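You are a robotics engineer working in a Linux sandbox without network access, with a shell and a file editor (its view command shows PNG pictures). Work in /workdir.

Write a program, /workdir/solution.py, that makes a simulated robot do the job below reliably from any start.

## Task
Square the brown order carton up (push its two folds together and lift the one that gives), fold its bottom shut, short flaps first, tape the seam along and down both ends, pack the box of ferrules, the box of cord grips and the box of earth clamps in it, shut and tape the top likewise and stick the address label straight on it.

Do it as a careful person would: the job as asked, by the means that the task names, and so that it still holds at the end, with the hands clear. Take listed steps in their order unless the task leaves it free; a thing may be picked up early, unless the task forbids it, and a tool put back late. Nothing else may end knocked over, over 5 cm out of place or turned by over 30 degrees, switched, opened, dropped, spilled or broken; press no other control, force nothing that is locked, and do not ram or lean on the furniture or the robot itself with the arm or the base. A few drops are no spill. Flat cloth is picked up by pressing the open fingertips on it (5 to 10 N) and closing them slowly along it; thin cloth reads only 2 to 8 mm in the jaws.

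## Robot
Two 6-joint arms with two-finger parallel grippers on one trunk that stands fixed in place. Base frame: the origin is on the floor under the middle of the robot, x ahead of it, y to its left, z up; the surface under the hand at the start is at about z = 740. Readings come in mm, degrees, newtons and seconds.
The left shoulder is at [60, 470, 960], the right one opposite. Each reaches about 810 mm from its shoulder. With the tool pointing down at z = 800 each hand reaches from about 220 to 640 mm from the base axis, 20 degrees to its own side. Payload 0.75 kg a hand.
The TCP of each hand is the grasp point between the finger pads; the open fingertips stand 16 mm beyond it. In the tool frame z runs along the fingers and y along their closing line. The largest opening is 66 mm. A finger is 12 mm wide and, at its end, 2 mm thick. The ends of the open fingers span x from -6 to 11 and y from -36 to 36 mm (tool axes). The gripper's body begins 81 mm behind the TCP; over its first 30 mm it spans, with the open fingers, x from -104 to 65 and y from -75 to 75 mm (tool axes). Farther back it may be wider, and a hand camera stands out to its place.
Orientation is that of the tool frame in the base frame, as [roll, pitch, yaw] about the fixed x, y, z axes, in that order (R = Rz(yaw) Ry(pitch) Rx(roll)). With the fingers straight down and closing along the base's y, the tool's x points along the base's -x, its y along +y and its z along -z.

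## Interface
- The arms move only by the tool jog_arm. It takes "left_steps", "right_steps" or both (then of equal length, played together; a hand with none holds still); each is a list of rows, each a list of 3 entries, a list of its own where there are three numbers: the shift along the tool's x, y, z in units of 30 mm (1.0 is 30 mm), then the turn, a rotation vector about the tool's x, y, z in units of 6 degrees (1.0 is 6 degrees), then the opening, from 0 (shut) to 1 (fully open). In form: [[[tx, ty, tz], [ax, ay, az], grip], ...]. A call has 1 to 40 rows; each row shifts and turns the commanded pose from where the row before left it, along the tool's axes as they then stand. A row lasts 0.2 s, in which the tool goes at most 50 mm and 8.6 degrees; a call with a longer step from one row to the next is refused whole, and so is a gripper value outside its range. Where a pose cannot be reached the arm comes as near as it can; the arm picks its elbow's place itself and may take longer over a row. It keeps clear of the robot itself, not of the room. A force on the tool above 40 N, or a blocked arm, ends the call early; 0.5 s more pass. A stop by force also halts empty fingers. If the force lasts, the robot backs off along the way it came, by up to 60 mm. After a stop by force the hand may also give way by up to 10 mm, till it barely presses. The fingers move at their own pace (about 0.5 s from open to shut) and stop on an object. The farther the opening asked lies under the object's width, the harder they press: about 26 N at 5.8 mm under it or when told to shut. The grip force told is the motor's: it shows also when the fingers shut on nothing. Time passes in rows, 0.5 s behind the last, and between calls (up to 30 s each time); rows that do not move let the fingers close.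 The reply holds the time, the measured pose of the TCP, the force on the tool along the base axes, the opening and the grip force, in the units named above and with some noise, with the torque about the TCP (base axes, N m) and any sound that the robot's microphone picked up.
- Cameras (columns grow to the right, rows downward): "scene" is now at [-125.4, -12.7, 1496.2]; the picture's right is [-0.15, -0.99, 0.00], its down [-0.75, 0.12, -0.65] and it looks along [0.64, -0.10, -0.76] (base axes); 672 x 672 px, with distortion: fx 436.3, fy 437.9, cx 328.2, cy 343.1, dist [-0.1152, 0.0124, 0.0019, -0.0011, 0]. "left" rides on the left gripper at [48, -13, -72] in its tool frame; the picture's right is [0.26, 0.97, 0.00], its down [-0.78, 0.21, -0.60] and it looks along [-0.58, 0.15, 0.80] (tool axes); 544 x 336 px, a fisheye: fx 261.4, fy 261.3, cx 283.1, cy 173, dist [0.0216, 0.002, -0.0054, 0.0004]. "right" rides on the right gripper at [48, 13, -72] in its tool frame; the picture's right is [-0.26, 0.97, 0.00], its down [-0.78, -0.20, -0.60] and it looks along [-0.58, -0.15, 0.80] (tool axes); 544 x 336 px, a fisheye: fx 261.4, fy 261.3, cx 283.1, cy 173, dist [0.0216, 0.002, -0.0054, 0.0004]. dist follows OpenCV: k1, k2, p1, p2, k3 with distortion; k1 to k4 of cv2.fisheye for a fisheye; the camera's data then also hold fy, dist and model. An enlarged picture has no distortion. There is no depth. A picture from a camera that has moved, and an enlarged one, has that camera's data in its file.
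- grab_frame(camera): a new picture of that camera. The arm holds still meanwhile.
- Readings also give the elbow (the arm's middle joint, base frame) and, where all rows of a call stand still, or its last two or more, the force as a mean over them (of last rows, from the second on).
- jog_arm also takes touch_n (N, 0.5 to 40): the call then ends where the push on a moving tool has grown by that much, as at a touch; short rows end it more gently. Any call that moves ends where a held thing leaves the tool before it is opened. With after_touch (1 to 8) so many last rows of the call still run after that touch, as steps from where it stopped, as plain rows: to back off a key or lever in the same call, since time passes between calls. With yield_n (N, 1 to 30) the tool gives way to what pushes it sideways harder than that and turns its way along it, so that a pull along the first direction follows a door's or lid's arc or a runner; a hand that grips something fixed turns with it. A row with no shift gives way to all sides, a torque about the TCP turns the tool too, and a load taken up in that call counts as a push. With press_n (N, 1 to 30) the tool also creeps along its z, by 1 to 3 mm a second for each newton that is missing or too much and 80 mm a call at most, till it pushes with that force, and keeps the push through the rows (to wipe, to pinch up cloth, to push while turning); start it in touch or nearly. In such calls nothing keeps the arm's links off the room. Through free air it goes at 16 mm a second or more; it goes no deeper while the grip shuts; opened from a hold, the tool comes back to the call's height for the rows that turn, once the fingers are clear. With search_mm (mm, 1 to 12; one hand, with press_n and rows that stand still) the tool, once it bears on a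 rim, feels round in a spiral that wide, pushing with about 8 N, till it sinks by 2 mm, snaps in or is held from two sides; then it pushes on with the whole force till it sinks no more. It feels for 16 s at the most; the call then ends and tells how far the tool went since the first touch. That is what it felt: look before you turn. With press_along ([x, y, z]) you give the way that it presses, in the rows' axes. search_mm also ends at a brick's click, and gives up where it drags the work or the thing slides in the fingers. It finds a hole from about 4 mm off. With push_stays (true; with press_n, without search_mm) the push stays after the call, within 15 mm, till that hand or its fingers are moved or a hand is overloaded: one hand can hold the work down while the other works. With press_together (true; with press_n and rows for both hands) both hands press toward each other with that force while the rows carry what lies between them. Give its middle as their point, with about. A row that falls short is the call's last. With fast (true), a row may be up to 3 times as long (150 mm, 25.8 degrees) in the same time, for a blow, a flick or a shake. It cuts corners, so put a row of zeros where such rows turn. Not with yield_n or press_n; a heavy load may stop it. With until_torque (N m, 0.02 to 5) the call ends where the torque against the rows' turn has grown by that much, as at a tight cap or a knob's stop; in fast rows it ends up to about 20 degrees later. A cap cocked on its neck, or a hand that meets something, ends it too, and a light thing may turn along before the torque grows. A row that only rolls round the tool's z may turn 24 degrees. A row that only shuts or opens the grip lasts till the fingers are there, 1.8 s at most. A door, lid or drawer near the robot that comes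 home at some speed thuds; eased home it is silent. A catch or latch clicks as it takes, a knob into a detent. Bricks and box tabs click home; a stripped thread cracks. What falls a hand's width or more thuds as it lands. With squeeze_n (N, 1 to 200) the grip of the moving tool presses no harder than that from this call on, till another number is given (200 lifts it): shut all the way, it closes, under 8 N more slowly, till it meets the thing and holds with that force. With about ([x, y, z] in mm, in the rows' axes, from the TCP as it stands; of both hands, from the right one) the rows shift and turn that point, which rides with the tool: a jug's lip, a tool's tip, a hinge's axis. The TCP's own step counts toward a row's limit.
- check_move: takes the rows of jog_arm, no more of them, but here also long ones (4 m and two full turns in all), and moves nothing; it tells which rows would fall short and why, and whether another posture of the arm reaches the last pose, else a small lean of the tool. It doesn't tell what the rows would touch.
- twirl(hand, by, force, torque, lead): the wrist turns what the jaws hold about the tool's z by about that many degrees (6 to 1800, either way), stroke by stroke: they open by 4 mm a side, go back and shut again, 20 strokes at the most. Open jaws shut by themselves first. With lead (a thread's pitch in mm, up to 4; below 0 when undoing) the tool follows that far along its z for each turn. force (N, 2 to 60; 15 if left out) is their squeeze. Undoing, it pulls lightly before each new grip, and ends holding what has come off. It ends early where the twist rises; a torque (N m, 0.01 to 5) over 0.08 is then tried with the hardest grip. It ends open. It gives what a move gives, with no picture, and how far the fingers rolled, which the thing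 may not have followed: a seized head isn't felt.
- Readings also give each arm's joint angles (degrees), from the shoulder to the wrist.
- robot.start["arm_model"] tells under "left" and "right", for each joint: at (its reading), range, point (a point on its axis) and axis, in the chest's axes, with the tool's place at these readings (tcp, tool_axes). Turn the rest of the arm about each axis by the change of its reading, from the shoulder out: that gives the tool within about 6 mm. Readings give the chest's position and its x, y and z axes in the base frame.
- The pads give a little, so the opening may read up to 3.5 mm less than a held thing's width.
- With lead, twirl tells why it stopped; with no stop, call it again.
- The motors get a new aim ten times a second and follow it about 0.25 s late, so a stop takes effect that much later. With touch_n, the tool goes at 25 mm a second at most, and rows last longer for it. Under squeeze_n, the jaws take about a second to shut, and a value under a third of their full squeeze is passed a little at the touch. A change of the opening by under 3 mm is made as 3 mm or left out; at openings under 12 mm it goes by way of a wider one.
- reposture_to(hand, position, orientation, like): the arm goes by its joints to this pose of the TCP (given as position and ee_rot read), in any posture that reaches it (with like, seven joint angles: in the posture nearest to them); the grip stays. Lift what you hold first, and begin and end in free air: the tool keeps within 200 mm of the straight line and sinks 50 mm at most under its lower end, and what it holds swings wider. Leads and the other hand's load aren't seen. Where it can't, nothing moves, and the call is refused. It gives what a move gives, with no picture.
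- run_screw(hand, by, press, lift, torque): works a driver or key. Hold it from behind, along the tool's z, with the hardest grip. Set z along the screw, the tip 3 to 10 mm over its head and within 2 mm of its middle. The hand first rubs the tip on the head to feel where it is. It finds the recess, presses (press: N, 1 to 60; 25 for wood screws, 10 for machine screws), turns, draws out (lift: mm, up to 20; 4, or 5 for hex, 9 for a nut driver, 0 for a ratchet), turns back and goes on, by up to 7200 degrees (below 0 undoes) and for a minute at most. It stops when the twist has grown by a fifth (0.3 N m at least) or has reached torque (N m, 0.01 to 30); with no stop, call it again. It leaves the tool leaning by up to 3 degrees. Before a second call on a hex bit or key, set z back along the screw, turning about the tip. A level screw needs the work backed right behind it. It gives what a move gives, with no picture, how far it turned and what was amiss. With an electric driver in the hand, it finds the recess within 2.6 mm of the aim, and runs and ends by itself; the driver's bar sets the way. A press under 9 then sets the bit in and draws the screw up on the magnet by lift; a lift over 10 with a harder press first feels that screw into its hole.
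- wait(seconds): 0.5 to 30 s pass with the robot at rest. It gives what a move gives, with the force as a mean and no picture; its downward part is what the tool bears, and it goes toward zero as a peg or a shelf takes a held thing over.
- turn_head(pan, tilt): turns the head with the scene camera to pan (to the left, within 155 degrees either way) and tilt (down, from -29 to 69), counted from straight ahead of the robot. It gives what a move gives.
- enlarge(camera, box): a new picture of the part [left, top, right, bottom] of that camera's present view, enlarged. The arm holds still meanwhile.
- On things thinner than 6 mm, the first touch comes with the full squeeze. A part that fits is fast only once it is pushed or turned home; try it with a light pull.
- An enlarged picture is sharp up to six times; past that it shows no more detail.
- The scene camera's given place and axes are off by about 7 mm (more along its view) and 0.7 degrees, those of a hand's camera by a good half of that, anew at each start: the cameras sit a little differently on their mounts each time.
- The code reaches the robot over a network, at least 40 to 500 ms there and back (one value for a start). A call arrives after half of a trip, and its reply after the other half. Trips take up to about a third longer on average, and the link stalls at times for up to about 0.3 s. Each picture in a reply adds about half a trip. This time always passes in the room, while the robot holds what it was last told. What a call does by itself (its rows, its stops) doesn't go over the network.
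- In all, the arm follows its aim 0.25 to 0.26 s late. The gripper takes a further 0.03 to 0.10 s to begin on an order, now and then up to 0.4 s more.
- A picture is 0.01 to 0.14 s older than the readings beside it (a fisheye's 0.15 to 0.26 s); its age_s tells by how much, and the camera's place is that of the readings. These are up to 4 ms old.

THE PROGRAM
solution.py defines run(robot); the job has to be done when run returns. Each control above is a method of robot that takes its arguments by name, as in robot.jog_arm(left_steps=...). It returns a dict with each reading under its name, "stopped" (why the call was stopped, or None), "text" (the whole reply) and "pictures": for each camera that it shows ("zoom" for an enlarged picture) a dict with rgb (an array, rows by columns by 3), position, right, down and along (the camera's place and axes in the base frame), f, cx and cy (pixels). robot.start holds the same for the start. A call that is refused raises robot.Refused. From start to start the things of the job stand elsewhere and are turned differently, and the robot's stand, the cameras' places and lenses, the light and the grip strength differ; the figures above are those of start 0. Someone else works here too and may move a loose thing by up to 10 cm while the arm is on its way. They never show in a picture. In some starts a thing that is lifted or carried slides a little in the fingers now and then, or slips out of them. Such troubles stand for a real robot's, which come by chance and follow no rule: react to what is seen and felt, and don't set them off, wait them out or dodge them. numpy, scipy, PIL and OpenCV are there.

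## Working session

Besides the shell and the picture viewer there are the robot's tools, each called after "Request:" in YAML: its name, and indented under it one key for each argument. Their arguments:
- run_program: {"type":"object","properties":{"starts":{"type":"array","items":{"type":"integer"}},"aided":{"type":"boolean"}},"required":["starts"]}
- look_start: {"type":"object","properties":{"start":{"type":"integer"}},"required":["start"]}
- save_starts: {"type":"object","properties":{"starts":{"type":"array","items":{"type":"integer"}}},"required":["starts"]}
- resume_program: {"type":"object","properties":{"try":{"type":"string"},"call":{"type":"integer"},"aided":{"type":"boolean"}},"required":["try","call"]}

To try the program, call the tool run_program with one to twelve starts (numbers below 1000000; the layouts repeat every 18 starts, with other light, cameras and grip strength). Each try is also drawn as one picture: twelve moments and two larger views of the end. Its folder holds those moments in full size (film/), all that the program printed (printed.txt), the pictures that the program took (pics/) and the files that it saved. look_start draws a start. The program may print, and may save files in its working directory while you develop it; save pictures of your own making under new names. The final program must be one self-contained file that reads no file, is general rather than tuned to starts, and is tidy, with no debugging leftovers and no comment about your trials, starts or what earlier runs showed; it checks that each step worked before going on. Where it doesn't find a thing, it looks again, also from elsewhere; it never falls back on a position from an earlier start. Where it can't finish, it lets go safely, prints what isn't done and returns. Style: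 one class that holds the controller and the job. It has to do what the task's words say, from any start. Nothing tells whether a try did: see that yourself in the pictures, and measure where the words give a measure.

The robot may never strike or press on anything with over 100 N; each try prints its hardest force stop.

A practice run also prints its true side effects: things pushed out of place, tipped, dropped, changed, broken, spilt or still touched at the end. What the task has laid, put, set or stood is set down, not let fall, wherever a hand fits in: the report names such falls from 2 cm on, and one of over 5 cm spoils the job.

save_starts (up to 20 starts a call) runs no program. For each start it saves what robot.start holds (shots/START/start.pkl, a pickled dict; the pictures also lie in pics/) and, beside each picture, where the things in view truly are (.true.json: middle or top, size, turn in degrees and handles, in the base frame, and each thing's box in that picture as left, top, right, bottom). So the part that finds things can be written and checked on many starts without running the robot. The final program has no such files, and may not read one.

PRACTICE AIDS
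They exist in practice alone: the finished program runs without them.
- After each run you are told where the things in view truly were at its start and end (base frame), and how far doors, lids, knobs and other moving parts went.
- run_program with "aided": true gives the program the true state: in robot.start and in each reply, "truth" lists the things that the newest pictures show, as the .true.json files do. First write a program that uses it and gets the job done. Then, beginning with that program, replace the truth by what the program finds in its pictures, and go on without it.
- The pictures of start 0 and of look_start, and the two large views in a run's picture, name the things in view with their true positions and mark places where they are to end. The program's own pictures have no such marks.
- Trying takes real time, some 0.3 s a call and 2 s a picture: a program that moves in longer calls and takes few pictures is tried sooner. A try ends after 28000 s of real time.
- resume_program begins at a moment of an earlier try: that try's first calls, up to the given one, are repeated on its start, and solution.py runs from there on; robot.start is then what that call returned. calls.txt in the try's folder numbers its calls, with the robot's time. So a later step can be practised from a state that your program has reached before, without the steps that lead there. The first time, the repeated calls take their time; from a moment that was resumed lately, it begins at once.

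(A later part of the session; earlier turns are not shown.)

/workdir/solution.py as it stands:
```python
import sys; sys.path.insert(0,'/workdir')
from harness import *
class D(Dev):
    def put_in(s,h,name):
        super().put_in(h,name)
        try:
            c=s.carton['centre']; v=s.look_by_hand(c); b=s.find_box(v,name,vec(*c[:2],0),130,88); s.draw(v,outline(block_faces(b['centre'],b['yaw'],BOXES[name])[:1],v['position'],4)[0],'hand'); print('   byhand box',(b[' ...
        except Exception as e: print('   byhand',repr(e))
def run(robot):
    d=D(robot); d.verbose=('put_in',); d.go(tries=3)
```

```bash
cd /workdir; cat src/c_calib.py src/d_vision.py
```

```text
    # ------------------------------------------------------------------ pictures and calibration

    def camera(self, picture, error=np.zeros(6)):
        axes = np.column_stack([picture['right'], picture['down'], picture['along']])
        return dict(picture, position=picture['position'] + error[:3], axes=spin(error[3:]) @ axes)

    def look(self, centre, radius):
        """An enlarged picture round a point, with true camera place and even colours."""
        pixel = project(self.overview, centre)
        half = radius * self.overview['f'] / norm(centre - self.overview['position'])
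        size = self.overview['rgb'].shape[1::-1]
        box = np.clip(np.r_[pixel - half, pixel + half], 0, [*size, *size])
        reply = self.robot.enlarge(camera='scene', box=[int(edge) for edge in box])
        view = self.camera(reply['pictures']['zoom'], self.scene_error)
        view['rgb'] = (view['rgb'] * self.tint).astype(np.float32)
        return view

    def look_by_hand(self, centre):
        """A picture from above a place, taken by the hand on that side."""
        hand = 'left' if centre[1] > -60 else 'right'
        outward = unit(level(centre - vec(60, 470 * SIDE[hand], 0), 0))
        slants = [frame(sind(tilt) * outward - cosd(tilt) * Z, -outward) for tilt in (-20, -5, 10, 25)]
        poses = [(level(centre, TABLE) + axes @ vec(85, 0, -270), axes, 66) for axes in slants]
        self.travel(**{hand: next((pose for pose in poses if in_reach(hand, *pose[:2])), poses[-1])})
        self.grip(hand, 66, rows=2)
        view = self.camera(self.robot.grab_frame(camera=hand)['pictures'][hand])
        (tip, axes), (read, read_axes) = self.pose(hand), forward(hand, self.joints(hand) - self.offset[hand])
        turn = axes @ read_axes.T
        view.update(position=tip + turn @ (view['position'] - read), axes=turn @ view['axes'], rgb=np.float32(view['rgb']))
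        self.park(hand)
        return dict(view, rgb=np.float32(view['rgb'] * self.white_balance([view])))

    def looks(self, centre, *radii):
        """Ever wider views for a thing that was last seen at a place; with both hands free, also a view from above."""
        for radius in radii:
            yield [self.look(centre, radius)]
        if not self.abroad():
            yield self.table_views()
            yield [self.look_by_hand(centre)]

    def plan_view(self, views, points):
        """The colours at points, blended from the views that show them."""
        total, weights = np.zeros(points.shape), np.zeros(points.shape[:-1])
        for view in views:
            pixels = project(view, points)
            inside = np.minimum(pixels, np.subtract(view['rgb'].shape[1::-1], 1) - pixels).min(-1)
            weight = np.clip(inside, 0, 200) ** 2 * ((points - view['position']) @ view['axes'][:, 2] > 20)
            total += sample(view['rgb'], pixels) * weight[..., None]
            weights += weight
        return (total / np.maximum(weights, 1e-9)[..., None]).astype(np.float32)

    def table_grid(self, z=TABLE, step=1):
        xs, ys = np.arange(190, 780, step), np.arange(-720, 520, step)
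        return lattice(xs, ys, (z,)).reshape(len(xs), len(ys), 3)

    def woody(self, image):
        hue, saturation, value = self.hsv(image, 1)
        return (hue > 16) & (hue < 68) & (saturation > 0.14) & (saturation < 0.69) & (value > 75)

    def grain(self, image):
        grey = np.log(image.mean(2) + 10)
        band = cv2.GaussianBlur(grey, (0, 0), 1.2) - cv2.GaussianBlur(grey, (0, 0), 6)
        return band / np.sqrt(cv2.GaussianBlur(band * band, (0, 0), 8) + 1e-5)

    def match_grain(self, view, surface, reference, usable, reach, half=20):
        """Pairs of places where a hand camera and the scene camera show the same patch of the table."""
        image = self.plan_view([view], surface)
        whole = cv2.erode(self.woody(image).astype(np.uint8), np.ones((2 * half + 7,) * 2, np.uint8), borderValue=0)
        grain, pairs = self.grain(image), []
        for i, j in np.argwhere(whole[::16, ::16]) * 16:
            top, left = max(0, i - half - reach), max(0, j - half - reach)
            fit = cv2.matchTemplate(reference[top:i + half + reach + 1, left:j + half + reach + 1],
                                    grain[i - half:i + half + 1, j - half:j + half + 1], cv2.TM_CCOEFF_NORMED)
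            _, peak, _, (u, v) = cv2.minMaxLoc(fit)
            found = (top + v + half, left + u + half)
            if peak > 0.45 and 0 < u < fit.shape[1] - 1 and 0 < v < fit.shape[0] - 1 and usable[found]:
                fine = [(a - b) / (2 * (a + b - 2 * peak) - 1e-9) for a, b in (fit[[v - 1, v + 1], u], fit[v, [u - 1, u + 1]])]
                pairs.append((surface[i, j], surface[found] + vec(*fine, 0)))
        return np.array(pairs).reshape(-1, 2, 3)

    def register(self, picture, surface, reference, usable):
        """Rays of a hand camera and the places on the table that they truly meet, or None."""
        error = np.zeros(6)
        for reach, scale in ((48, 6), (16, 2), (5, 0.6)):
            view = self.camera(picture, error)
            pairs = self.match_grain(view, surface, reference, usable, reach)
            if len(pairs) < 12:
                return None
            rays, places = (pairs[:, 0] - view['position']) @ view['axes'], pairs[:, 1]

            def misses(trial):
                moved = self.camera(picture, trial)
                hits = on_height(moved['position'], rays @ moved['axes'].T, places[:, 2])
                return np.r_[(hits - places)[:, :2].ravel(), scale * trial / (15, 15, 15, 4, 4, 4)]

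            for width in (3 * scale, scale):
                error = least_squares(misses, error, loss='cauchy', f_scale=width).x
        good = np.flatnonzero(np.linalg.norm(misses(error)[:-6].reshape(-1, 2), axis=1) < 1)
        if len(good) < max(30, 0.4 * len(pairs)):
            return None
        good = good[np.linspace(0, len(good) - 1, 30).astype(int)]
        return rays[good], places[good]

    def fingertip_rays(self, pictures):
        """Rays to the outer corners of both open fingertips, which all pictures of a hand share."""
        grey = np.percentile([picture['rgb'].mean(2) for picture in pictures], 70, axis=0)
        dark = (grey < 0.55 * np.median(grey[40:100, 200:340])).astype(np.uint8)
        dark[:70] = dark[:, :120] = dark[:, -120:] = 0
        _, labels, stats, _ = cv2.connectedComponentsWithStats(cv2.morphologyEx(dark, cv2.MORPH_OPEN, np.ones((2, 2))))
        fingers = sorted(np.argsort(-stats[1:, 4])[:2] + 1, key=lambda label: stats[label, 0])
        corners = []
        for label, inward in zip(fingers, (1, -1)):
            pixels = np.argwhere(labels == label)[:, ::-1]
            corners.append(pixels[np.argmin(pixels @ (-0.5 * inward, 1))])
        return fisheye_rays(pictures[0], np.array(corners)) if len(corners) == 2 else None

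    def calibrate(self, views, flat):
        """Finds the joints' offsets and the cameras' errors from the wood grain that all cameras see."""
        surface = self.table_grid()
        across, along, _ = np.moveaxis((surface - flat['centre']) @ spin(Z * flat['yaw']), -1, 0)
        card = (abs(along) < 172) & (abs(across) < 127)
        surface[card, 2] = np.interp(along[card], (-170, 30, 170), (749, 753, 747))
        image = self.plan_view(views, surface)
        reference = self.grain(image)
        usable = cv2.erode(self.woody(image).astype(np.uint8), np.ones((31, 31), np.uint8))
        sights, mounts, corners = [], {}, {}
        for hand in SIDE:
            pictures = []
            for posture in SURVEY_POSTURES:
                self.travel(**{hand: (vec(*posture), 66)})
                self.grip(hand, 66, rows=1)
                picture = self.robot.grab_frame(camera=hand)['pictures'][hand]
                pictures.append(picture)
                read = self.joints(hand) - self.offset[hand]
                tip, axes = forward(hand, read)
                mounts[hand] = (axes.T @ (picture['position'] - tip), axes.T @ self.camera(picture)['axes'])
                found = self.register(picture, surface, reference, usable)
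                if found:
                    sights.append((hand, read, mounts[hand], *found))
            self.park(hand)
            corners[hand] = self.fingertip_rays(pictures)
        if any(sum(sight[0] == hand for sight in sights) < 4 for hand in SIDE):
            return False
        eye = views[0]['position']

        def misses(values):
            scene, arms = values[:6], dict(zip(SIDE, values[6:].reshape(2, 12)))
            out = [values / np.r_[5, 5, 5, 0.6, 0.6, 0.6, np.tile([3] * 6 + [4] * 3 + [0.4] * 3, 2)]]
            for hand, read, (place, turn), rays, places in sights:
                tip, axes = forward(hand, read + arms[hand][:6])
                hits = on_height(tip + axes @ (place + arms[hand][6:9]),
                                 rays @ (axes @ spin(arms[hand][9:]) @ turn).T, places[:, 2])
                true = on_height(eye + scene[:3], (places - eye) @ spin(scene[3:]).T, places[:, 2])
                out.append((hits - true)[:, :2].ravel() / 1.5)
            for hand, (place, turn) in mounts.items():
                if corners[hand] is not None:
                    hits = on_height(place + arms[hand][6:9], corners[hand] @ (spin(arms[hand][9:]) @ turn).T, 0)
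                    out.append((hits[:, :2] - [(5.4, -33.9), (5.4, 33.1)]).ravel() / 0.5)
            return np.concatenate(out)

        fit = least_squares(misses, np.zeros(30), loss='soft_l1')
        if np.median(abs(fit.fun)) > 1:
            return False
        self.scene_error = self.scene_error + fit.x[:6]
        for hand, arm in zip(SIDE, fit.x[6:].reshape(2, 12)):
            self.offset[hand] = arm[:6]
        return True

    # ------------------------------------------------------------------ finding things

    def hsv(self, image, blur):
        return cv2.split(cv2.cvtColor(cv2.GaussianBlur(image, (0, 0), blur), cv2.COLOR_RGB2HSV))

    def card_map(self, image):
        """1 on card and tape, -1 on other things, 0 where a hand or the platform is in the way; and where none is."""
        hue, saturation, value = self.hsv(image, 1.5)
        card = np.where((hue < 20) | (saturation < 0.3), -1, np.clip((self.card_hue + 1.3 - hue) / 0.8, -1, 1))
        black = cv2.morphologyEx(np.uint8((saturation < 0.27) & (value < 115)), cv2.MORPH_OPEN, np.ones((5, 5)))
        clear = np.float32(1 - cv2.dilate(black, np.ones((11, 11))))
        return np.float32(card * clear), clear

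    def edge_field(self, image, scale, card=0, clear=1):
        """Per pixel, how clear an edge is there, as the cosine and sine of twice its direction, and if it is in view."""
        blank = np.zeros(image.shape[:2], np.float32)
        smooth = cv2.GaussianBlur(np.dstack([np.log(image + 12), blank + 0.1 * card]), (0, 0), scale)
        gx, gy = (cv2.Sobel(smooth, -1, *order) * scale / 8 for order in ((1, 0), (0, 1)))
        xx, yy, xy = (gx * gx).sum(2), (gy * gy).sum(2), (gx * gy).sum(2)
        field = np.dstack([yy - xx, -2 * xy]) * (clear / (xx + yy + 0.06 ** 2))[..., None]
        return cv2.GaussianBlur(np.dstack([field, blank + clear]), (0, 0), 0.7 * scale)

    def agreement(self, view, field, points, directions, shifts=np.zeros((1, 3))):
        """How much of some edges the picture shows and how much it could show, for each of some shifts."""
        pixels = project(view, points)
        along = project(view, points + directions) - pixels
        twice = (along[:, 0] + 1j * along[:, 1]) ** 2
        twice /= np.sqrt(abs(twice)) + 1e-9
        twice /= np.maximum(1, np.exp(-cdist(pixels, pixels, 'sqeuclidean') / 100) @ abs(twice) / 2)
        seen = sample(field, project(view, points + shifts[:, None]))
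        return seen[..., 0] @ twice.real + seen[..., 1] @ twice.imag, (0.15 + 0.85 * seen[..., 2]) @ abs(twice) + 1e-9

    def sweep(self, view, field, faces_at, paint, start, reach, swing, keep=3):
        """The likeliest places (x, y, yaw) of a shape, within reach and swing of start."""
        span = np.arange(-reach, reach + 1, 5)
        shifts = lattice(span, span, (0,))
        found = []
        for yaw in start[2] + np.arange(-swing, swing + 1, 4):
            faces, painted = faces_at(vec(start[0], start[1], yaw))
            seen, most = self.agreement(view, field, *outline(faces, view['position'], 14), shifts)
            scores = seen / most + 0.5 * sample(paint, project(view, spots_on(painted) + shifts[:, None])).mean(1)
            found.append((scores.max(), vec(*(start[:2] + shifts[scores.argmax(), :2]), yaw)))
        return [place for _, place in sorted(found, key=lambda item: -item[0])[:keep]]

    def silhouette(self, view, faces):
        shape = np.zeros(view['rgb'].shape[:2], np.uint8)
        for corners in project(view, faces[:, :1] + vec((0, 0), (1, 0), (1, 1), (0, 1)) @ faces[:, 1:]):
            cv2.fillConvexPoly(shape, np.int32(16 * corners), 1, cv2.LINE_8, 4)
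        return shape

    def fit_carton(self, view, guess, reach, swing, loose):
        """The carton that fits a view best, and how well.  loose maps flaps to the range of their folds."""
        def shaped(values):
            rest = values[3:] if len(values) > 3 else (guess['angle'], *guess['flaps'])
            return dict(guess, centre=vec(values[0], values[1], 0), yaw=values[2], angle=rest[0], flaps=list(rest[1:]))

        def measure(values, field):
            faces = carton_faces(shaped(values))
            seen, most = self.agreement(view, field, *outline(faces, view['position']))
            return seen[0], most[0], np.minimum(sample(card, project(view, spots_on(faces))), 0).sum()

        def score(values, field):
            seen, most, astray = measure(values, field)
            return seen - 0.2 * most + 5 * astray - 0.02 * (values[3] - guess['angle']) ** 2

        card, clear = self.card_map(view['rgb'])
        wide, coarse, fine = (self.edge_field(view['rgb'], scale, card, clear) for scale in (2.5, 2, 1))
        steps = vec(3, 3, 1.5, 2 * (guess['angle'] > 10), *[4 * (i in loose) for i in range(4)])
        fits = []
        for place in self.sweep(view, wide, lambda v: [carton_faces(shaped(v))] * 2, card,
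                                vec(*guess['centre'][:2], guess['yaw']), reach, swing):
            values = climb(lambda v: score(v, coarse), np.r_[place, guess['angle'], guess['flaps']],
                           steps * (np.arange(8) < 4), 2)[0]
            for i, (low, high) in loose.items():
                trials = [np.where(np.arange(8) == 4 + i, fold, values) for fold in np.arange(low, high + 1, 2.5)]
                values = max(trials, key=lambda v: score(v, fine))
            fits.append((score(values, fine), values))
        values = climb(lambda v: score(v, fine), max(fits, key=lambda fit: fit[0])[1], steps / 2)[0]
        seen, most, _ = measure(values, fine)
        shape = self.silhouette(view, carton_faces(shaped(values)))
        table = self.silhouette(view, np.array([(vec(self.near + 10, -700, TABLE), 500 * X, 1100 * Y)]))
        ring = cv2.dilate(shape, np.ones((31, 31))) * table > cv2.dilate(shape, np.ones((5, 5)))
        coloured = shape * self.hsv(view['rgb'], 1.5)[1] > 0.33
        inside, outside = (card[part].sum() / (clear[part].sum() + 1) for part in (coloured, ring))
        return shaped(values), seen / most * np.clip((inside - outside - 0.2) / 1.1, 0, 1)

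    def fit_block(self, view, size, z, start, reach, swing, paint):
        """The place (x, y, yaw) of a block whose top is at z and has the colour that paint marks, and how well it fits."""
        def faces_at(values):
            return block_faces(level(values, z), values[2], size)[:5 if size[2] else 1]

        def score(values):
            faces = faces_at(values)
            points, directions = outline(faces[:1], view['position'], 4)
            lengthwise = abs(directions @ heading(values[2])) > 0.5
            shares = [np.divide(*self.agreement(view, fine, points[some], directions[some]))[0]
                      for some in (lengthwise, ~lengthwise)]
            inside = faces[0, 0] + lattice(np.linspace(0.08, 0.92, 5), np.linspace(0.1, 0.9, 4)) @ faces[0, 1:]
            return (0.7 * min(shares) + 0.3 * max(shares)) * min(1, 0.3 + sample(paint, project(view, inside)).mean())

        fine = self.edge_field(view['rgb'], 1.2)
        places = self.sweep(view, self.edge_field(view['rgb'], 2.5), lambda v: (faces_at(v), faces_at(v)[:1]), paint,
                            start, reach, swing, keep=5)
        return max((climb(score, place, (2, 2, 2)) for place in places), key=lambda fit: fit[1])
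```

```bash
cd /workdir; cat src/e_survey.py src/f_square.py; cat harness.py
```

```text
    def colours(self, image):
        """Masks of the colours by which the things are known."""
        hue, saturation, value = self.hsv(image, 1)
        masks = {'blue': (abs(hue - 220) < 25) & (saturation > 0.35) & (value > 35),
                 'green': (abs(hue - 135) < 42) & (saturation > 0.28) & (value > 35),
                 'orange': (abs(hue - 29) < 12) & (saturation > 0.68) & (value > 60),
                 'white': (saturation < 0.3) & (value > 140),
                 'brown': (abs(hue - 31) < 12) & (abs(saturation - 0.45) < 0.17) & (value > 70),
                 'wood': (abs(hue - 36) < 14) & (abs(saturation - 0.5) < 0.18) & (value > 70),
                 'dark': value < 95}
        return {name: mask.astype(np.float32) for name, mask in masks.items()}

    def blobs(self, mask, grid, least, bridge=3, thin=3):
        """The patches of a mask as arrays of places, the largest first, with holes filled and thin parts cut off."""
        solid = cv2.morphologyEx(mask.astype(np.uint8), cv2.MORPH_CLOSE, np.ones((bridge, bridge)))
        cv2.drawContours(solid, cv2.findContours(solid, cv2.RETR_EXTERNAL, cv2.CHAIN_APPROX_SIMPLE)[0], -1, 1, cv2.FILLED)
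        _, labels, stats, _ = cv2.connectedComponentsWithStats(cv2.morphologyEx(solid, cv2.MORPH_OPEN, np.ones((thin, thin))))
        return [grid[labels == label] for label in np.argsort(-stats[1:, 4]) + 1 if stats[label, 4] >= least]

    def rectangle(self, places):
        """Middle, heading of the long side, length and width of the rectangle round some places."""
        middle, (first, second), yaw = cv2.minAreaRect(places[:, :2].astype(np.float32))
        return vec(*middle, places[0, 2]), wrap(yaw + 90 * (first < second), 180), max(first, second), min(first, second)

    def find_gun(self, views):
        """The middle and heading of the lying tape gun, from its green hub and handle."""
        grid = self.table_grid(794)
        masks = self.colours(self.plan_view(views, grid))
        patches = self.blobs(masks['green'], grid, 1200)
        eye = views[0]['position']
        for hub, handle in itertools.permutations(patches[:6], 2):
            middle, _, length, width = self.rectangle(hub)
            rear = on_height(eye, handle - eye, 775).mean(0)
            if 45 < width and length < 85 and self.rectangle(handle)[2] > 90 and abs(norm((middle - rear)[:2]) - 130) < 22:
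                yaw = bearing(hub.mean(0) - rear) - 10.4
                return {'centre': level(hub.mean(0) - spin(Z * yaw) @ vec(35, 7.5, 0), 769), 'yaw': yaw}
        return None

    def find_tray(self, views):
        grid = self.table_grid(748)
        for patch in self.blobs(self.colours(self.plan_view(views, grid))['blue'], grid, 5000, bridge=9):
            middle, yaw, length, width = self.rectangle(patch)
            if 230 < length < 330 and 120 < width < 175:
                return {'centre': middle, 'yaw': yaw}
        return None

    def find_label(self, views):
        """The middle of the label on its feeder and the heading from its free end into the feeder."""
        grid = self.table_grid(815)
        masks = self.colours(self.plan_view(views, grid))
        for patch in self.blobs(masks['white'], grid, 3000, bridge=7, thin=7):
            middle, yaw, length, width = self.rectangle(patch)
            if abs(length - 100) < 12 and abs(width - 64) < 10:
                beside = middle + lattice((-15, 10, 35), (-43, 43), (0,)) @ spin(Z * yaw).T
                if self.colours(self.plan_view(views, beside[None]))['dark'].mean() > 0.5:
                    return {'centre': middle, 'yaw': yaw}
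        return None

    def find_surroundings(self, views):
        """The table's near edge, and the leaflet and the cloth as obstacles."""
        grid = self.table_grid(step=2)
        masks = self.colours(self.plan_view(views, grid))
        lane = (grid[0, :, 1] > self.gun['centre'][1] + 100) & (grid[0, :, 1] < self.tray['centre'][1] - 100)
        self.near = grid[np.argmax(np.convolve(masks['wood'][:, lane].mean(1) > 0.8, np.ones(8), 'valid') == 8), 0, 0]
        self.far = grid[-1, 0, 0]
        for patch in self.blobs(masks['white'] * (grid[..., 0] > 480), grid, 1500)[:1]:
            ends = [patch[np.argmin(patch @ vec(1, side * 0.7, 0))] for side in (1, -1)]
            if norm(ends[1] - ends[0]) > 250:
                yaw = bearing(ends[1] - ends[0]) - 90
                self.far = min(end[0] for end in ends)
                for back in (0, 30, 60, 90):
                    top = level((ends[0] + ends[1]) / 2 + (back + 60) * heading(yaw), 800 + 2.3 * back)
                    self.obstacles[f'leaflet {back}'] = (top, yaw, 60, 212)
        for patch in self.blobs(masks['orange'] * (grid[..., 1] > self.tray['centre'][1]), grid, 1000)[:1]:
            corner = patch.min(0)
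            self.obstacles['cloth'] = (level(corner + (130, 120, 0), 855), 0, 150, 130)

    def find_box(self, view, name, start, reach, swing):
        size, top = BOXES[name], TABLE + 4 + BOXES[name][2]
        paint = self.colours(view['rgb'])['brown' if name == 'ferrules' else 'white']
        place, quality = self.fit_block(view, size, top, start, reach, swing, paint)
        return {'centre': level(place, top), 'yaw': wrap(place[2], 180), 'quality': quality}

    def white_balance(self, views):
        """The gains that give the bare table its usual colour."""
        image = self.plan_view(views, self.table_grid(step=4))
        wood = image[self.woody(image)]
        return WOOD / np.median(wood[wood.sum(1) > np.percentile(wood.sum(1), 45)], axis=0)

    def table_views(self):
        return [self.look(vec(450, y, TABLE), 250) for y in (-530, -240, 50, 340)]

    def mark_obstacles(self):
        self.obstacles['tray'] = (level(self.tray['centre'], 751), self.tray['yaw'], 145, 70)
        self.obstacles['feeder'] = (level(self.label['centre'] + 22 * heading(self.label['yaw']), 817),
                                    self.label['yaw'], 72, 61)
        for name, top, *halves in (('roll', (35, 7.5, 29), 55, 55), ('handle', (-90, -16, 18), 65, 15),
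                                   ('roller', (115, -35, 29), 40, 28)):
            self.obstacles[name] = (self.gun['centre'] + spin(self.gun['yaw'] * Z) @ top, self.gun['yaw'], *halves)

    def locate(self, *states, loose=None, reach=30, swing=12, **expected):
        """Finds the carton in one of some states, near where it is expected or else farther off."""
        guesses = [{**self.carton, **expected, **state} for state in states or [{}]]
        best = None
        for reach, swing in ((reach, swing), (130, 44)):
            view = self.look(level(guesses[0]['centre'], TABLE + (5 if guesses[0]['angle'] < 10 else 100)), 190 + reach)
            for guess in guesses:
                fit = self.fit_carton(view, guess, reach, swing, loose or {})
                best = fit if best is None or fit[1] > best[1] else best
                if best[1] > 0.33:
                    break
            if best[1] > 0.24:
                break
        if best[1] < 0.17:
            raise RuntimeError('the carton is not to be seen as expected')
        self.view = view
        return self.note_carton(best[0])

    def note_carton(self, carton):
        self.carton = carton
        faces = carton_faces(self.carton)
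        corners = np.vstack([faces[:, 0], faces[:, 0] + faces[:, 2], faces.sum(1)])
        extent = abs((corners - self.carton['centre']) @ spin(Z * self.carton['yaw'])).max(0)
        self.obstacles['carton'] = (level(self.carton['centre'], extent[2]), self.carton['yaw'], *extent[:2])
        return self.carton

    def learn_card(self):
        """Finds the flat carton by its edges and its usual hue, and notes the hue that it has in this light."""
        self.card_hue = 33.5
        view = self.look(level(self.carton['centre'], TABLE + 5), 320)
        self.carton = self.fit_carton(view, self.carton, 130, 32, {})[0]
        self.card_hue = float(np.median(self.hsv(view['rgb'], 1.5)[0][self.silhouette(view, carton_faces(self.carton)) > 0]))

    def survey(self):
        """Finds all things of the job and calibrates the arms against the scene camera."""
        self.park()
        for _ in range(3):
            line = vec(420, -120, 800) - self.robot.start['pictures']['scene']['position']
            self.robot.turn_head(pan=bearing(line), tilt=float(np.degrees(np.arcsin(-unit(line)[2]))))
            self.overview = self.camera(self.robot.grab_frame(camera='scene')['pictures']['scene'])
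            self.tint = self.tint * self.white_balance([dict(self.overview, rgb=self.overview['rgb'] * self.tint)])
            views = self.table_views()
            self.gun, self.tray, self.label = self.find_gun(views), self.find_tray(views), self.find_label(views)
            if not (self.gun and self.tray and self.label):
                continue
            self.carton = {'lie': 'tube', 'angle': 2, 'flaps': [0] * 4, 'yaw': 0,
                           'centre': level((self.gun['centre'] + self.tray['centre']) / 2, 0)}
            self.learn_card()
            if self.calibrate(views, self.locate()):
                break
        else:
            raise RuntimeError('the things of the job could not be made out')
        views = [dict(view, **{key: self.camera(self.overview, self.scene_error)[key] for key in ('position', 'axes')})
                 for view in views]
        self.gun, self.tray, self.label = (self.find_gun(views) or self.gun, self.find_tray(views) or self.tray,
                                           self.find_label(views) or self.label)
        self.gun_home = self.gun
        self.find_surroundings(views)
        self.mark_obstacles()
        for name in BOXES:
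            self.see_box(name)
        self.obstacles.pop('unknown', None)
        self.locate()


    # ------------------------------------------------------------------ squaring the carton up

    def tray_edge(self):
        return self.tray['centre'][1] - 146 * abs(sind(self.tray['yaw'])) - 71 * abs(cosd(self.tray['yaw']))

    def taping_site(self):
        return vec(max(360, self.near + 92), min(-150, self.tray_edge() - 104), 0)

    def drag_blank(self):
        """Slides the flat carton to where both hands reach its folds."""
        site = vec(max(325, self.near + 105), self.tray_edge() - 228, 0)
        site[1] = np.clip(self.gun['centre'][1] + 300, site[1], site[1] + 12)
        for _ in range(3):
            if norm(self.carton['centre'] - site) < 14 and abs(self.carton['yaw']) < 5:
                return
            carton = self.approach(self.locate, lambda carton: {
                'right': (level(carton['centre'], 815), frame(-Z, -heading(carton['yaw'])), 66)})
            start, axes = level(carton['centre'], 749), frame(-Z, -heading(carton['yaw']))
            push = 3.5 * unit(site - carton['centre']) - 10 * Z
            self.move(10, right=[(start + 12 * Z, axes), (start, axes, 66, -10 * Z)])
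            self.move(10, 2, right=[(level(site, 749), frame(-Z, -X), 66, push)] * 2 + [(level(site, 830), None)])
            self.locate(centre=site, yaw=0)

    def fold_poses(self, carton):
        """Poses of the shut left fingers at the left fold and of the outer right finger at the right fold."""
        ahead = heading(carton['yaw'])
        right = np.cross(ahead, Z)
        fold = level(carton['centre'] - (100 + 70 * cosd(carton['angle'])) * right, TABLE)

        def stop(out, up, lean=20, slant=None):
            roll, twist = slant or reach
            lean = min(lean, 23 - roll / 5)
            axes = frame(spin(roll * right) @ (sind(lean) * right - cosd(lean) * Z), spin(-twist * Z) @ right)
            return fold - out * right + up * Z - 3 * axes[:, 0], axes, 0

        def fork(angle, out, up, lean=15):
            axes = frame(-sind(lean) * right - cosd(lean) * Z, -ahead)
            corner = fold + (200 + 140 * cosd(angle) + out) * right + (3.5 + 140 * sind(angle) + up) * Z
            return corner + 33 * axes[:, 1], axes, 66

        def room(slant):
            joints = [inverse('left', *stop(out, up, 24, slant)[:2]) for out, up in ((-9, 0), (-9, 60), (12, -2), (2, -2))]
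            if any(q is None or abs(q[5]) > 166 for q in joints):
                return -np.inf
            return min(self.gap(self.body('left', q, 0), ('carton', 'tray')) for q in joints)

        reach = max(itertools.product((0, 8, 16, 24, 30), (0, 8, 16, 24)), key=lambda slant: min(room(slant), 4))
        return fold, right, stop, fork

    def push_folds(self):
        """Pushes the folds together, lifts the right one, and bends the tube past square, since it springs back."""
        def plan(carton):
            _, _, stop, fork = self.fold_poses(carton)
            return {'left': stop(12, 60), 'right': fork(carton['angle'], 16, 55)}

        carton = self.approach(self.locate, plan)
        fold, right, stop, fork = self.fold_poses(carton)
        start = carton['angle']
        flat = start < 10
        self.move(12, left=stop(12, 8), right=fork(start, 16, 0))
        floor = -self.feel('left', stop(12, 0), -Z)
        rise = -self.feel('right', fork(start, 16, -8), -Z) if flat else 0
        self.move(4, rest=2, left=stop(7, floor - 2), right=fork(start, 10, rise))
        self.settle('right', within=1.2)
        self.move(3, left=stop(2.5, floor - 2), right=fork(start, 0, rise))
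        arc = [step for step in ((2, 9, 8, 20, 15), (12, 14, 13, 20, 15), (12, 20, 17, 20, 15), (20, 20, 17, 20, 15),
                                 (30, 16, 14, 20, 15), (45, 12, 10, 22, 15), (60, 9, 8, 24, 18), (76, 6, 6, 24, 14))
               if step[0] >= start]
        for angle, push, brace, left_lean, right_lean in arc:
            toward = unit((200 + 140 * cosd(angle)) * right + 140 * sind(angle) * Z)
            self.move(5, rest=2, left=(*stop(2.5, floor - 2, left_lean), brace * (toward - 0.35 * Z) - 2 * Z),
                      right=(*fork(angle, -2, rise, right_lean), -push * toward))
        self.move(5, left=[stop(5, floor - 2, 24), stop(17, floor + 2, 24)],
                  right=[(*fork(angle, -2, rise, 12), -3 * right - 10 * Z) for angle in (80, 86)])
        self.move(15, rest=0, left=[stop(28, 50, 24), stop(70, 170, 24)])
        self.park('left')
        self.move(6, right=[(*fork(angle, -2, rise, lean), -push * (0.2 * right + Z)) for angle, lean, push in
                            ((95, 10, 10), (110, 5, 6), (120, 2, 5), (130, 0, 4), (141, 0, 4))])
        self.now = self.robot.wait(seconds=4)
        self.move(8, right=[fork(125, 0, 5, 0), fork(105, 8, 12, 0), fork(80, 15, 25, 0), fork(80, 25, 70, 0)])
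        self.park()
        return level(fold, 0), right

    def square(self):
        if self.carton['angle'] < 10:
            self.drag_blank()
        if self.carton['angle'] < 78:
            fold, right = self.push_folds()
            self.locate(*[{'angle': angle, 'centre': fold + (100 + 70 * cosd(angle)) * right} for angle in (87, 65, 40, 2)])
        if self.carton['angle'] < 78:
            raise RuntimeError('the carton is not square')

    def stand(self):
        """Takes the lying tube by its upper bottom flap and stands it bottom up."""
        def held(carton, centre, tip_up, turn=0, bend=20, back=0):
            ahead = heading(carton['yaw'])
            left = np.cross(Z, ahead)
            body = spin(turn * Z) @ spin(tip_up * left)
            flap = body @ spin(bend * left)
            fingers = cosd(15) * ahead + sind(15) * left
            axes = flap @ frame(fingers, np.cross(-Z, fingers))
            hinge = centre + body @ (72 * sind(carton['angle']) * Z - 57.5 * ahead - 70 * cosd(carton['angle']) * left)
            return hinge - 43 * flap @ ahead - back * axes[:, 2], axes

        def lying(carton):
            return level(carton['centre'], TABLE + 3.5 + 70 * sind(carton['angle']))

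        if self.carton['lie'] == 'tube':
            carton = self.approach(self.locate, lambda carton: {'right': (*held(carton, lying(carton), 0, back=48), 66)})
            centre, site, turn = lying(carton), self.taping_site(), TAPING_YAW - 95 - carton['yaw']
            site[1] = min(site[1], self.tray_edge() - 124) - 14
            tip, axes = held(carton, centre, 0)
            self.move(10, right=[(tip - 8 * Z, axes), (tip - 8 * Z, axes, 25), (tip, axes, 10)])
            self.grip('right', 0)
            way = []
            for part in np.linspace(0.04, 1, 25):
                angle, turned = np.interp(part, (0, 0.55, 0.75), (0, 75, 90)), np.interp(part, (0.42, 0.95), (0, 1))
                height = 125.5 * sind(angle) + 73.5 * cosd(angle) + np.interp(part, (0, 0.4), (4, 24))
                way.append(held(carton, level(centre + turned ** 2 * (site - centre), TABLE + height), angle, turned * turn))
            down = level(site, TABLE + 124.5)
            self.move(18, 5, right=way)
            self.move(6, right=[held(carton, down, 90, turn), held(carton, down, 90, turn, bend=0)])
            self.grip('right', 40)
            self.move(12, right=held(carton, down, 90, turn, bend=0, back=70))
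            self.park()
            self.locate({'lie': 'legs', 'centre': site, 'yaw': TAPING_YAW, 'angle': carton['angle']}, {})
        if self.carton['lie'] != 'legs':
            raise RuntimeError('the carton does not stand')
import sys, os, pickle, time, traceback, glob
import numpy as np, cv2
import job
from job import *
np.set_printoptions(precision=1, suppress=True, linewidth=220, legacy='1.25')
class Spy:
    def __init__(s,robot,d): s.r=robot; s.d=d; s.start=robot.start; s.Refused=robot.Refused
    def __getattr__(s,n):
        f=getattr(s.r,n)
        def g(**k):
            d=s.d; d.calls+=1
            try: r=f(**k)
            except s.r.Refused as e: print('   ! refused',n,str(e)[:160]); raise
            if r.get('pictures') and 'truth' in r:
                t=r['truth']; d.truth={x['name']:x for x in (t['things'] if isinstance(t,dict) else t)}
            extra=[l for l in r['text'].split('\n') if l.startswith(('stopped','heard','right hand out','left hand out')) or 'reach' in l]
            if extra and not all(l.startswith('heard') and set(re.findall(r'\w+',l))<={'heard','rip','snap'} for l in extra): print(f'   ! #{d.calls}',' | '.join(extra).split('; the commanded')[0].replace('the force on the tool changed by as much as was asked','touch')[:170]+(' '+extra[-1] if len(extra)>1 and extra[-1].startswith('heard') else ''))
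            return r
        return g
class Dev(Packer):
    def __init__(s,robot):
        s.calls=0; s.truth={}; s.stage=0
        super().__init__(Spy(robot,s))
        if s.now['clock']>0:
            k=s.key(); f=min(glob.glob('/workdir/ck/*.pkl'),key=lambda f:sum(w*abs(float(a)-float(b)) for w,a,b in zip((12,1,1,1),f[12:-4].split('_'),k.split('_'))))
            now=s.now; s.__dict__.update(pickle.load(open(f,'rb'))); s.now=now; print('resumed',f[12:],k,'stage',s.stage)
    def key(s): return '%.1f_%.0f_%.0f_%.0f'%(s.now['clock'],*s.now['left_position'][:2],s.now['right_position'][0])
    def keep(s,name=''):
        s.now=s.robot.wait(seconds=.5)
        d={k:v for k,v in s.__dict__.items() if k not in('robot','now','view','last')}
        if 'overview' in d: d['overview']=dict(d['overview'],rgb=np.zeros(d['overview']['rgb'].shape[:2],bool))
        pickle.dump(d,open(f'/workdir/ck/{s.key()}.pkl','wb')); print(f'== {name} done: call {s.calls} t={s.now["clock"]:.0f}',flush=True)
    def tell(s,h):
        p,R=s.pose(h); c,Rc=s.target(h)
        print(f"   #{s.calls} {h[0].upper()}",p,'err',p-c,turn_of(R@Rc.T),'w',s.width(h),s.now[h+'_gripper_force'],'q',s.joints(h).round().astype(int))
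    verbose=()
    def play(s,paths,**o):
        r=super().play(paths,**o); st=[f for f in traceback.extract_stack() if f.filename.endswith(('job.py','solution.py'))]
        w=[f for f in st if f.name in s.verbose]
        if w: print(f'   #{s.calls} {w[-1].name[:8]}:{w[-1].lineno}',' '.join(f"{h[0].upper()} {s.pose(h)[0]} m{s.miss(h)} w{s.width(h):.0f} F{np.round(s.now[h+'_contact_force']).astype(int)}" for h in paths))
        return r
    def true_carton(s):
        T={k.replace('brown order carton','').strip():v for k,v in s.truth.items() if k.startswith('brown order carton')}
        o=''; c=T.get(''); th=T['left wall']['now'] if 'left wall' in T else 180-T['back wall']['now'] if 'back wall' in T else None
        if c:
            f=vec(*c['centre']); lie=s.carton['lie']; t=th or s.carton['angle']
            if c['tilt']<45: y=c['yaw']+90; C=f+70*cosd(t)*heading(c['yaw'])
            elif lie=='side': y=np.nan; C=f-72*Y
            else:
                y=wrap(c['yaw'],180); C=f-72*np.cross(Z,heading(y))+70*cosd(t)*heading(c['yaw'])
            o=f"err {(s.carton['centre']-C)[:2]} {s.carton['yaw']-y:.1f} z{f[2]:.0f} tilt {c['tilt']}"
        return o+f' th {th} '+' '.join(f"{k[0]}{k.split()[1][0].upper()}{v['now']:.0f}" for k,v in sorted(T.items()) if 'flap' in k and abs(v['now'])>3)
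    def fit_carton(s,view,guess,reach,swing,loose):
        k,q=super().fit_carton(view,guess,reach,swing,loose); old=getattr(s,'carton',None); s.carton=k
        print(f"   #{s.calls} {k['lie']}",k['centre'][:2],f"yaw {k['yaw']:.1f} ang {k['angle']:.0f}",np.round(k['flaps']).astype(int),f'q{q:.2f} f0 |',s.true_carton()); s.carton=old
        s.draw(view,outline(carton_faces(k),view['position'])[0]); return k,q
    def draw(s,view,pts,name=''):
        im=np.clip(view['rgb'][...,::-1],0,255).astype(np.uint8).copy()
        for u in project(view,pts): cv2.circle(im,tuple(int(x) for x in np.round(u)),1,(255,0,0),-1)
        cv2.imwrite(f'fit{s.calls:04d}{name}.jpg',im)
    def calibrate(s,views,flat):
        pickle.dump([dict(v,rgb=np.clip(v['rgb'],0,255).astype(np.uint8)) for v in views],open('views.pkl','wb'))
        r=super().calibrate(views,flat); print('   cal',r,s.scene_error,s.offset['left'],s.offset['right']); return r
    def survey(s):
        super().survey(); print('   gun',s.gun['centre'][:2],round(s.gun['yaw']),'tray',s.tray['centre'][:2],round(s.tray['yaw']),'label',s.label['centre'][:2],round(s.label['yaw']),'near/far',s.near,s.far,'cloth' in s.obstacles)
    def thing(s,k): return next((v for n,v in s.truth.items() if k in n),None)
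    def true_hold(s):
        g=s.thing('tape gun')
        if not g: return ''
        import dev
        tip,ax=s.pose('right'); c,G=dev.gunpose([g],ax@s.hold[1].T); z=G.T@ax
        return f"true tip {G.T@(tip-c)} lean {np.degrees(np.arctan2(z[0,2],-z[2,2])):.1f} roller err {c+G@ROLLER-tip-ax@s.lever['right']}"
    def see_hold(s):
        try: super().see_hold()
        finally:
            tip,ax=s.pose('right'); print(f'   #{s.calls} hold',s.hold[0],round(np.degrees(np.arcsin(s.hold[1][0,2])),1),'w',s.width('right'),s.true_hold())
            pickle.dump((dict(s.last,rgb=np.clip(s.last['rgb'],0,255).astype(np.uint8)),tip,ax,s.true_hold()),open(f'hold{s.calls}.pkl','wb'))
            s.draw(s.last,tip+(np.vstack(GUN_PARTS)-s.hold[0])@s.hold[1]@ax.T)
    def look(s,*a): s.last=super().look(*a); return s.last
    spy=False
    def roll(s,*p,**k):
        try: r=super().roll(*p,**k); return r
        finally:
            if s.spy:
                s.look(s.lid()[0],230); t=s.thing('tape gun'); print('      ',s.true_carton()[:30],'w',s.width('right'),s.true_hold())
            if any(p[-1][1]) or s.spy: print(f'   #{s.calls} roll',np.r_[p[-1][0][[0,2]],p[-1][1][0],-p[-1][1][2]],'miss',s.miss('right')@carton_axes(s.carton)+p[-1][0][1]*Y,'w',s.width('right'),re.findall('heard: (.*)',s.now['text']))
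    def see_tape(s,reach):
        r=super().see_tape(reach); print('   tape',r); return r
    def find_box(s,view,name,*a,**k):
        b=super().find_box(view,name,*a,**k); t=s.thing('box of '+name)
        print(f"   #{s.calls} {name} q{b['quality']:.2f}",b['centre'][:2],t and ((b['centre']-t['centre'])[:2],round(wrap(b['yaw']-t['yaw'],180))))
        if b['quality']<.5: s.draw(view,outline(block_faces(b['centre'],b['yaw'],BOXES[name])[:1],view['position'],4)[0])
        return b
    def put_in(s,h,name):
        w=s.width(h); super().put_in(h,name); s.park(); s.look(level(s.carton['centre'],820),180); t=s.thing('box of '+name)
        print('   in',h,w,t and ((t['centre']-level(s.carton['centre'],740))@spin(Z*s.carton['yaw']),t['yaw'],t['tilt']))
    def see_over_lid(s,up):
        r=super().see_over_lid(up); t=s.thing('address label'); top,a,l=s.lid()
        print(f'   #{s.calls} label up {up}',r and ((r['centre']-top)@np.c_[a,l],round(wrap(r['yaw']-s.carton['yaw'],180),1)),'true',t and ((t['centre']-top)@np.c_[a,l,Z],round(wrap(t['yaw']+90-s.carton['yaw'],180),1),t['tilt'])); return r
    def attempt(s,f):
        try: f(); return True
        except (RuntimeError,s.robot.Refused) as e:
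            tb=[x for x in traceback.extract_tb(e.__traceback__) if x.filename.endswith('job.py')]
            print(f'FAILED #{s.calls}',e,[(x.name,x.lineno) for x in tb][-4:]); return False
    def go(s,*a,**k):
        out=sys.stdout; sys.stdout=open('log.txt','w',buffering=1); t=time.time()
        try: s.go2(*a,**k)
        except Exception: print('FAILED crash',traceback.format_exc()[-600:])
        finally: sys.stdout.close(); sys.stdout=out
        print('stage',s.stage,'real %.0f'%(time.time()-t)); print(''.join([l[:110].rstrip()+'\n' for l in open('log.txt') if l.startswith('FAILED')][-3:]))
    def go2(s,upto=99,tries=2,stages=None):
        if 'gun' in s.obstacles: del s.obstacles['gun']; s.mark_obstacles(); s.trim={h:np.zeros(6) for h in SIDE}
        for i,(name,f) in enumerate((stages or s.steps())[:upto+1]):
            if i<s.stage: continue
            for k in range(tries):
                if s.attempt(f): break
                [s.tell(h) for h in SIDE]; s.let_go()
            else: return False
            s.stage=i+1; s.keep(name)
        return True
```

```bash
cd /workdir; cat src/i_turn.py src/k_label.py
```

```text
    # ------------------------------------------------------------------ turning and shifting the carton

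    def squeeze_poses(self, spot, yaw, tipped, gap, squeeze=0, skew=0):
        """The shut fingertips of both hands on the long walls, either side of a spot."""
        lean = 5 if self.carton['lie'] == 'upright' else 0
        left, axle = heading(yaw + 90), heading(yaw + skew + 94)
        return {hand: (spot + side * (73.5 + gap) * left,
                       spin((tipped + 5) * axle) @ frame(-side * cosd(lean) * axle - sind(lean) * Z, -Z), 0,
                       squeeze * (0.15 * Z - side * left)) for hand, side in SIDE.items()}

    def carry(self, back, height, *way):
        """Squeezes the long walls between both hands' fingertips and takes them through (place, yaw, tipped forward)."""
        def beside(carton, up, gap, squeeze=0):
            spot = level(carton['centre'] - back * heading(carton['yaw']), TABLE + height)
            for skew in np.linspace(0, 5 - carton['yaw'], 6):
                if all(in_reach(hand, *pose[:2], True) for hand, pose in poses(spot, carton['yaw'], 0, -6, 0, skew).items()):
                    break
            return poses(spot + up * Z, carton['yaw'], 0, gap, squeeze, skew)

        poses = self.squeeze_poses
        carton = self.approach(self.locate, lambda carton: {
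            hand: (*pose[:3], True) for hand, pose in beside(carton, 10, 30).items()}, self.carton)
        self.move(10, **beside(carton, 0, 10))
        self.settle(*SIDE)
        self.move(4, rest=2, **beside(carton, 0, -1.5, 6))
        self.move(7, 4, rest=2, **{hand: [poses(*point, -1.5, 6)[hand] for point in way] for hand in SIDE})
        end, yaw, tipped = way[-1]
        self.move(6, **poses(end + 2 * Z, yaw, tipped, 12))
        self.move(15, **poses(end + 60 * Z, yaw, 0.9 * tipped, 30))
        self.park()

    def shift(self, site, yaw, within):
        """Slides the standing carton to a site, unless it is there."""
        for _ in range(3):
            carton = self.locate()
            if norm(carton['centre'] - site) < within and abs(carton['yaw'] - yaw) < within / 4:
                return
            height = {'legs': 125, 'upright': 105}[carton['lie']]
            self.carry(0, height, (level(site, TABLE + height), yaw, 0))
            self.carton = dict(self.carton, centre=site, yaw=yaw)
        raise RuntimeError('the carton is not where the work needs it')

    def swivel(self, facing, turn):
        """Turns the carton clockwise with a fingertip of each hand, on the wall that faces some way and the opposite one."""
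        def poses(carton, turned, gap, up=0):
            normal = facing + wrap(carton['yaw'] - facing, 90) - turned
            half, aside = (103.5, 44) if abs(wrap(carton['yaw'] - facing, 180)) < 45 else (73.5, 62)
            spot = (half + gap) * heading(normal) + aside * heading(normal - 90)
            middle = level(carton['centre'], self.lid()[0][2] - 19 + up)
            return {'left': (middle + spot, frame(cosd(14) * heading(-72 + turned / 12) - sind(14) * Z, -Z), 0),
                    'right': (middle - spot, frame(sind(16) * heading(normal) - cosd(16) * Z, -X), 0)}

        carton = self.approach(self.locate, lambda carton: {
            hand: (*pose, hand == 'left') for hand, pose in poses(carton, 0, 24, 50).items()}, self.carton)
        way = [poses(carton, 0, 20), *[poses(carton, turned, 3) for turned in np.linspace(0, turn, 10)],
               poses(carton, turn, 22), poses(carton, turn, 30, 60)]
        self.move(8, **{hand: [both[hand] for both in way] for hand in SIDE})
        self.park()
        self.locate({'yaw': carton['yaw'] - turn}, {'yaw': carton['yaw'] - turn / 2}, {})

    def turn_round(self):
        """Brings the far end of the shut carton to the front."""
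        site = self.taping_site()
        if self.locate()['yaw'] > -40 and self.carton['centre'][1] > self.tray_edge() - 138:
            self.shift(vec(site[0], self.tray_edge() - 150, 0), TAPING_YAW, 12)
        for _ in range(4):
            facing = 160 + wrap(self.carton['yaw'] - 160, 90)
            self.swivel(facing, min(facing - 90 - TAPING_YAW, self.carton['yaw'] + 180 - TAPING_YAW))
            if self.carton['yaw'] < TAPING_YAW - 160:
                self.note_carton(dict(self.carton, yaw=self.carton['yaw'] + 180))
                return
        raise RuntimeError('the carton does not turn round')

    def turning_site(self):
        """A place and a heading at which both hands can turn the carton over, clear of the other things."""
        def room(site, yaw):
            ahead, least = heading(yaw), np.inf
            for along, height, tipped, gap in ((16, 114, 90, 12), (16, 114, 90, -6), (35, 255, 90, -6), (35, 216, 81, 30),
                                               (-20, 122, 0, -6), (-20, 132, 0, 30)):
                for hand, pose in self.squeeze_poses(level(site + along * ahead, TABLE + height), yaw, tipped, gap).items():
                    q = inverse(hand, *pose[:2], True)
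                    if q is None or q[2] < 15:
                        return -np.inf
                    least = min(least, self.gap(self.body(hand, q, 0), ('carton',)))
            return least

        best = vec(max(335, self.near + 95), self.tray_edge() - 192, 0)
        choices = [(best + vec(x, y, 0), yaw) for y in range(0, 57, 8) for x in (0, -12, 12, 24, 36) for yaw in (0, -3, -6, -9)]
        return max(choices, key=lambda choice: min(room(*choice), 5))

    def quarter_turn(self, height, lifted, landed, end, yaw):
        middle = level((self.carton['centre'] - 55 * heading(yaw) + end) / 2, TABLE + lifted - 30)
        self.carry(55, height, (middle, (self.carton['yaw'] + yaw) / 2, 40), (level(end, TABLE + lifted), yaw, 90),
                   (level(end, TABLE + landed), yaw, 90))

    def see_lie(self, *states):
        """Finds the carton after a turn.  Either way up it has the same outline, but only bottom up it shows tape."""
        if self.locate(*states)['lie'] != 'side':
            self.carton = dict(self.carton, lie='legs', flaps=[90] * 4)
            if self.taped(np.arange(-80, 81, 10), (0,), (0,)).mean() < 0.4:
                self.locate(lie='upright', flaps=[0] * 4)

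    def turn_over(self):
        self.locate()
        site, yaw = self.turning_site()
        upright = {'lie': 'upright', 'flaps': [0] * 4, 'centre': site, 'yaw': yaw}
        if self.carton['lie'] == 'legs':
            end = site + 35 * heading(yaw)
            self.quarter_turn(125.5, 255, 156, end, yaw)
            self.see_lie(dict(upright, lie='side', angle=180 - self.carton['angle'], centre=end), {}, upright)
        if self.carton['lie'] == 'side':
            self.quarter_turn(122, 230, 114, site + 16 * heading(yaw), yaw)
            self.see_lie(upright, {})
        if self.carton['lie'] != 'upright':
            raise RuntimeError('the carton is not upright')

    # ------------------------------------------------------------------ the label

    def see_label(self):
        for views in self.looks(self.label['centre'], 150, 280):
            label = self.find_label(views)
            if label:
                self.label = label
                self.mark_obstacles()
                return label
        raise RuntimeError('the label is not to be seen')

    def see_over_lid(self, up):
        """The label where it is on the lid or at a height above it, or None."""
        top, _, _ = self.lid()
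        grid = top + up * Z + lattice(np.arange(-110, 110), np.arange(-90, 110), (0,)).reshape(220, 200, 3)
        white = self.colours(self.plan_view([self.look(top, 170)], grid))['white']
        for patch in self.blobs(white, grid, 2500, bridge=7, thin=7):
            middle, yaw, length, width = self.rectangle(patch)
            if 70 < length < 115 and 50 < width < 80:
                return {'centre': middle, 'yaw': yaw}
        return None

    def label_grasp(self, label, turn, tilt, back=0, up=0):
        """The left fingertips on the near left corner of a label, one above it and one below."""
        along = heading(label['yaw'] + turn)
        tip = label['centre'] - 36 * heading(label['yaw']) + 16 * heading(label['yaw'] + 90) - back * along + up * Z
        return tip, frame(cosd(tilt) * along - sind(tilt) * Z, np.cross(Z, along))

    def take_label(self, spot):
        """Peels the label off its feeder, and returns how the hand is turned against it."""
        def clear(label, turn, tilt, ways, ignore):
            return self.best_posture('left', [(turn, [(*self.label_grasp(label, turn, tilt, *way), 24) for way in ways])], ignore)

        def plan(label):
            grasp[:] = next(((turn, tilt) for tilt in (25, 32) for turn in (-35, -45, -25, -55, -15, -65, -5)
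                             if clear(label, turn, tilt, ((0, 0), (50, 10)), ('feeder',))
                             and clear(spot, turn, 14, ((0, 7), (0, 80), (30, 10)), ('carton',))), ())
            if not grasp:
                raise RuntimeError('the label is out of reach')
            return {'left': (*self.label_grasp(label, *grasp, 50, 10), 24)}

        grasp = []
        label = self.approach(self.see_label, plan)
        tip, axes = self.label_grasp(label, *grasp)
        self.move(8, left=(tip, axes))
        self.grip('left', 0, 4)
        self.holding['left'] = ('label', tip, axes)
        self.move(10, left=[(tip + up * Z - back * heading(label['yaw']), axes) for back, up in ((10, 15), (60, 60), (70, 130))])
        self.carried['left'] = (lattice((-14, 86), (-48, 16), (0, -45)) @ spin(label['yaw'] * Z).T) @ axes
        return grasp[0]

    def dab_pose(self, spot, along, across, up):
        """The right hand's open fingertips over a label, 56 apart along it."""
        left = heading(spot['yaw'] + 90)
        return (spot['centre'] + along * heading(spot['yaw']) + across * left + up * Z,
                frame(-cosd(15) * Z + sind(15) * left, -left), 54)

    def lay_label(self, spot):
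        """Lays the label down with the left hand, and pins it with the right one while the left lets go."""
        turn = self.take_label(spot)
        self.travel(left=(*self.label_grasp(spot, turn, 14, up=80), 0))
        self.move(6, rest=2, left=self.label_grasp(spot, turn, 14, up=55))
        self.settle('left')
        if not self.see_over_lid(48):
            self.empty('left')
            raise RuntimeError('the label was missed')
        self.move(5, rest=2, left=self.label_grasp(spot, turn, 14, up=7))
        self.travel(right=(*self.dab_pose(spot, 26, -6, 50)[:2], 30))
        self.settle('right')
        self.move(8, right=self.dab_pose(spot, 26, -6, 9)[:2])
        self.move(3, rest=2, right=(*self.dab_pose(spot, 26, -6, 1)[:2], 30, -4 * Z))
        self.grip('left', 12)
        self.empty('left')
        self.move(6, left=[self.label_grasp(spot, turn, 14, back, up) for back, up in ((30, 10), (40, 65))])
        self.move(8, right=self.dab_pose(spot, 26, -6, 50)[:2])
        self.park()

    def stick_label(self):
        self.locate()
        top, _, left = self.lid()
        label = self.see_over_lid(0)
        if not label:
            self.lay_label({'centre': top + 33 * left, 'yaw': self.carton['yaw']})
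            label = self.see_over_lid(0)
        if not label:
            raise RuntimeError('the label is not on the carton')
        self.travel(right=self.dab_pose(label, 13, 0, 45))
        self.settle('right')
        for along, across in itertools.product((13, -13), (0, -21, 21)):
            over = self.dab_pose(label, along, across, 12)
            self.move(8, right=over)
            self.move(4, rest=2, right=(*self.dab_pose(label, along, across, 1), -4.5 * Z))
            self.move(6, rest=0, right=over)
        self.move(12, right=self.dab_pose(label, -13, 21, 60))
        self.park()
        self.locate()
        label = self.see_over_lid(0)
        if not label or abs(wrap(label['yaw'] - self.carton['yaw'], 180)) > 8:
            raise RuntimeError('the label is not straight on the carton')
```

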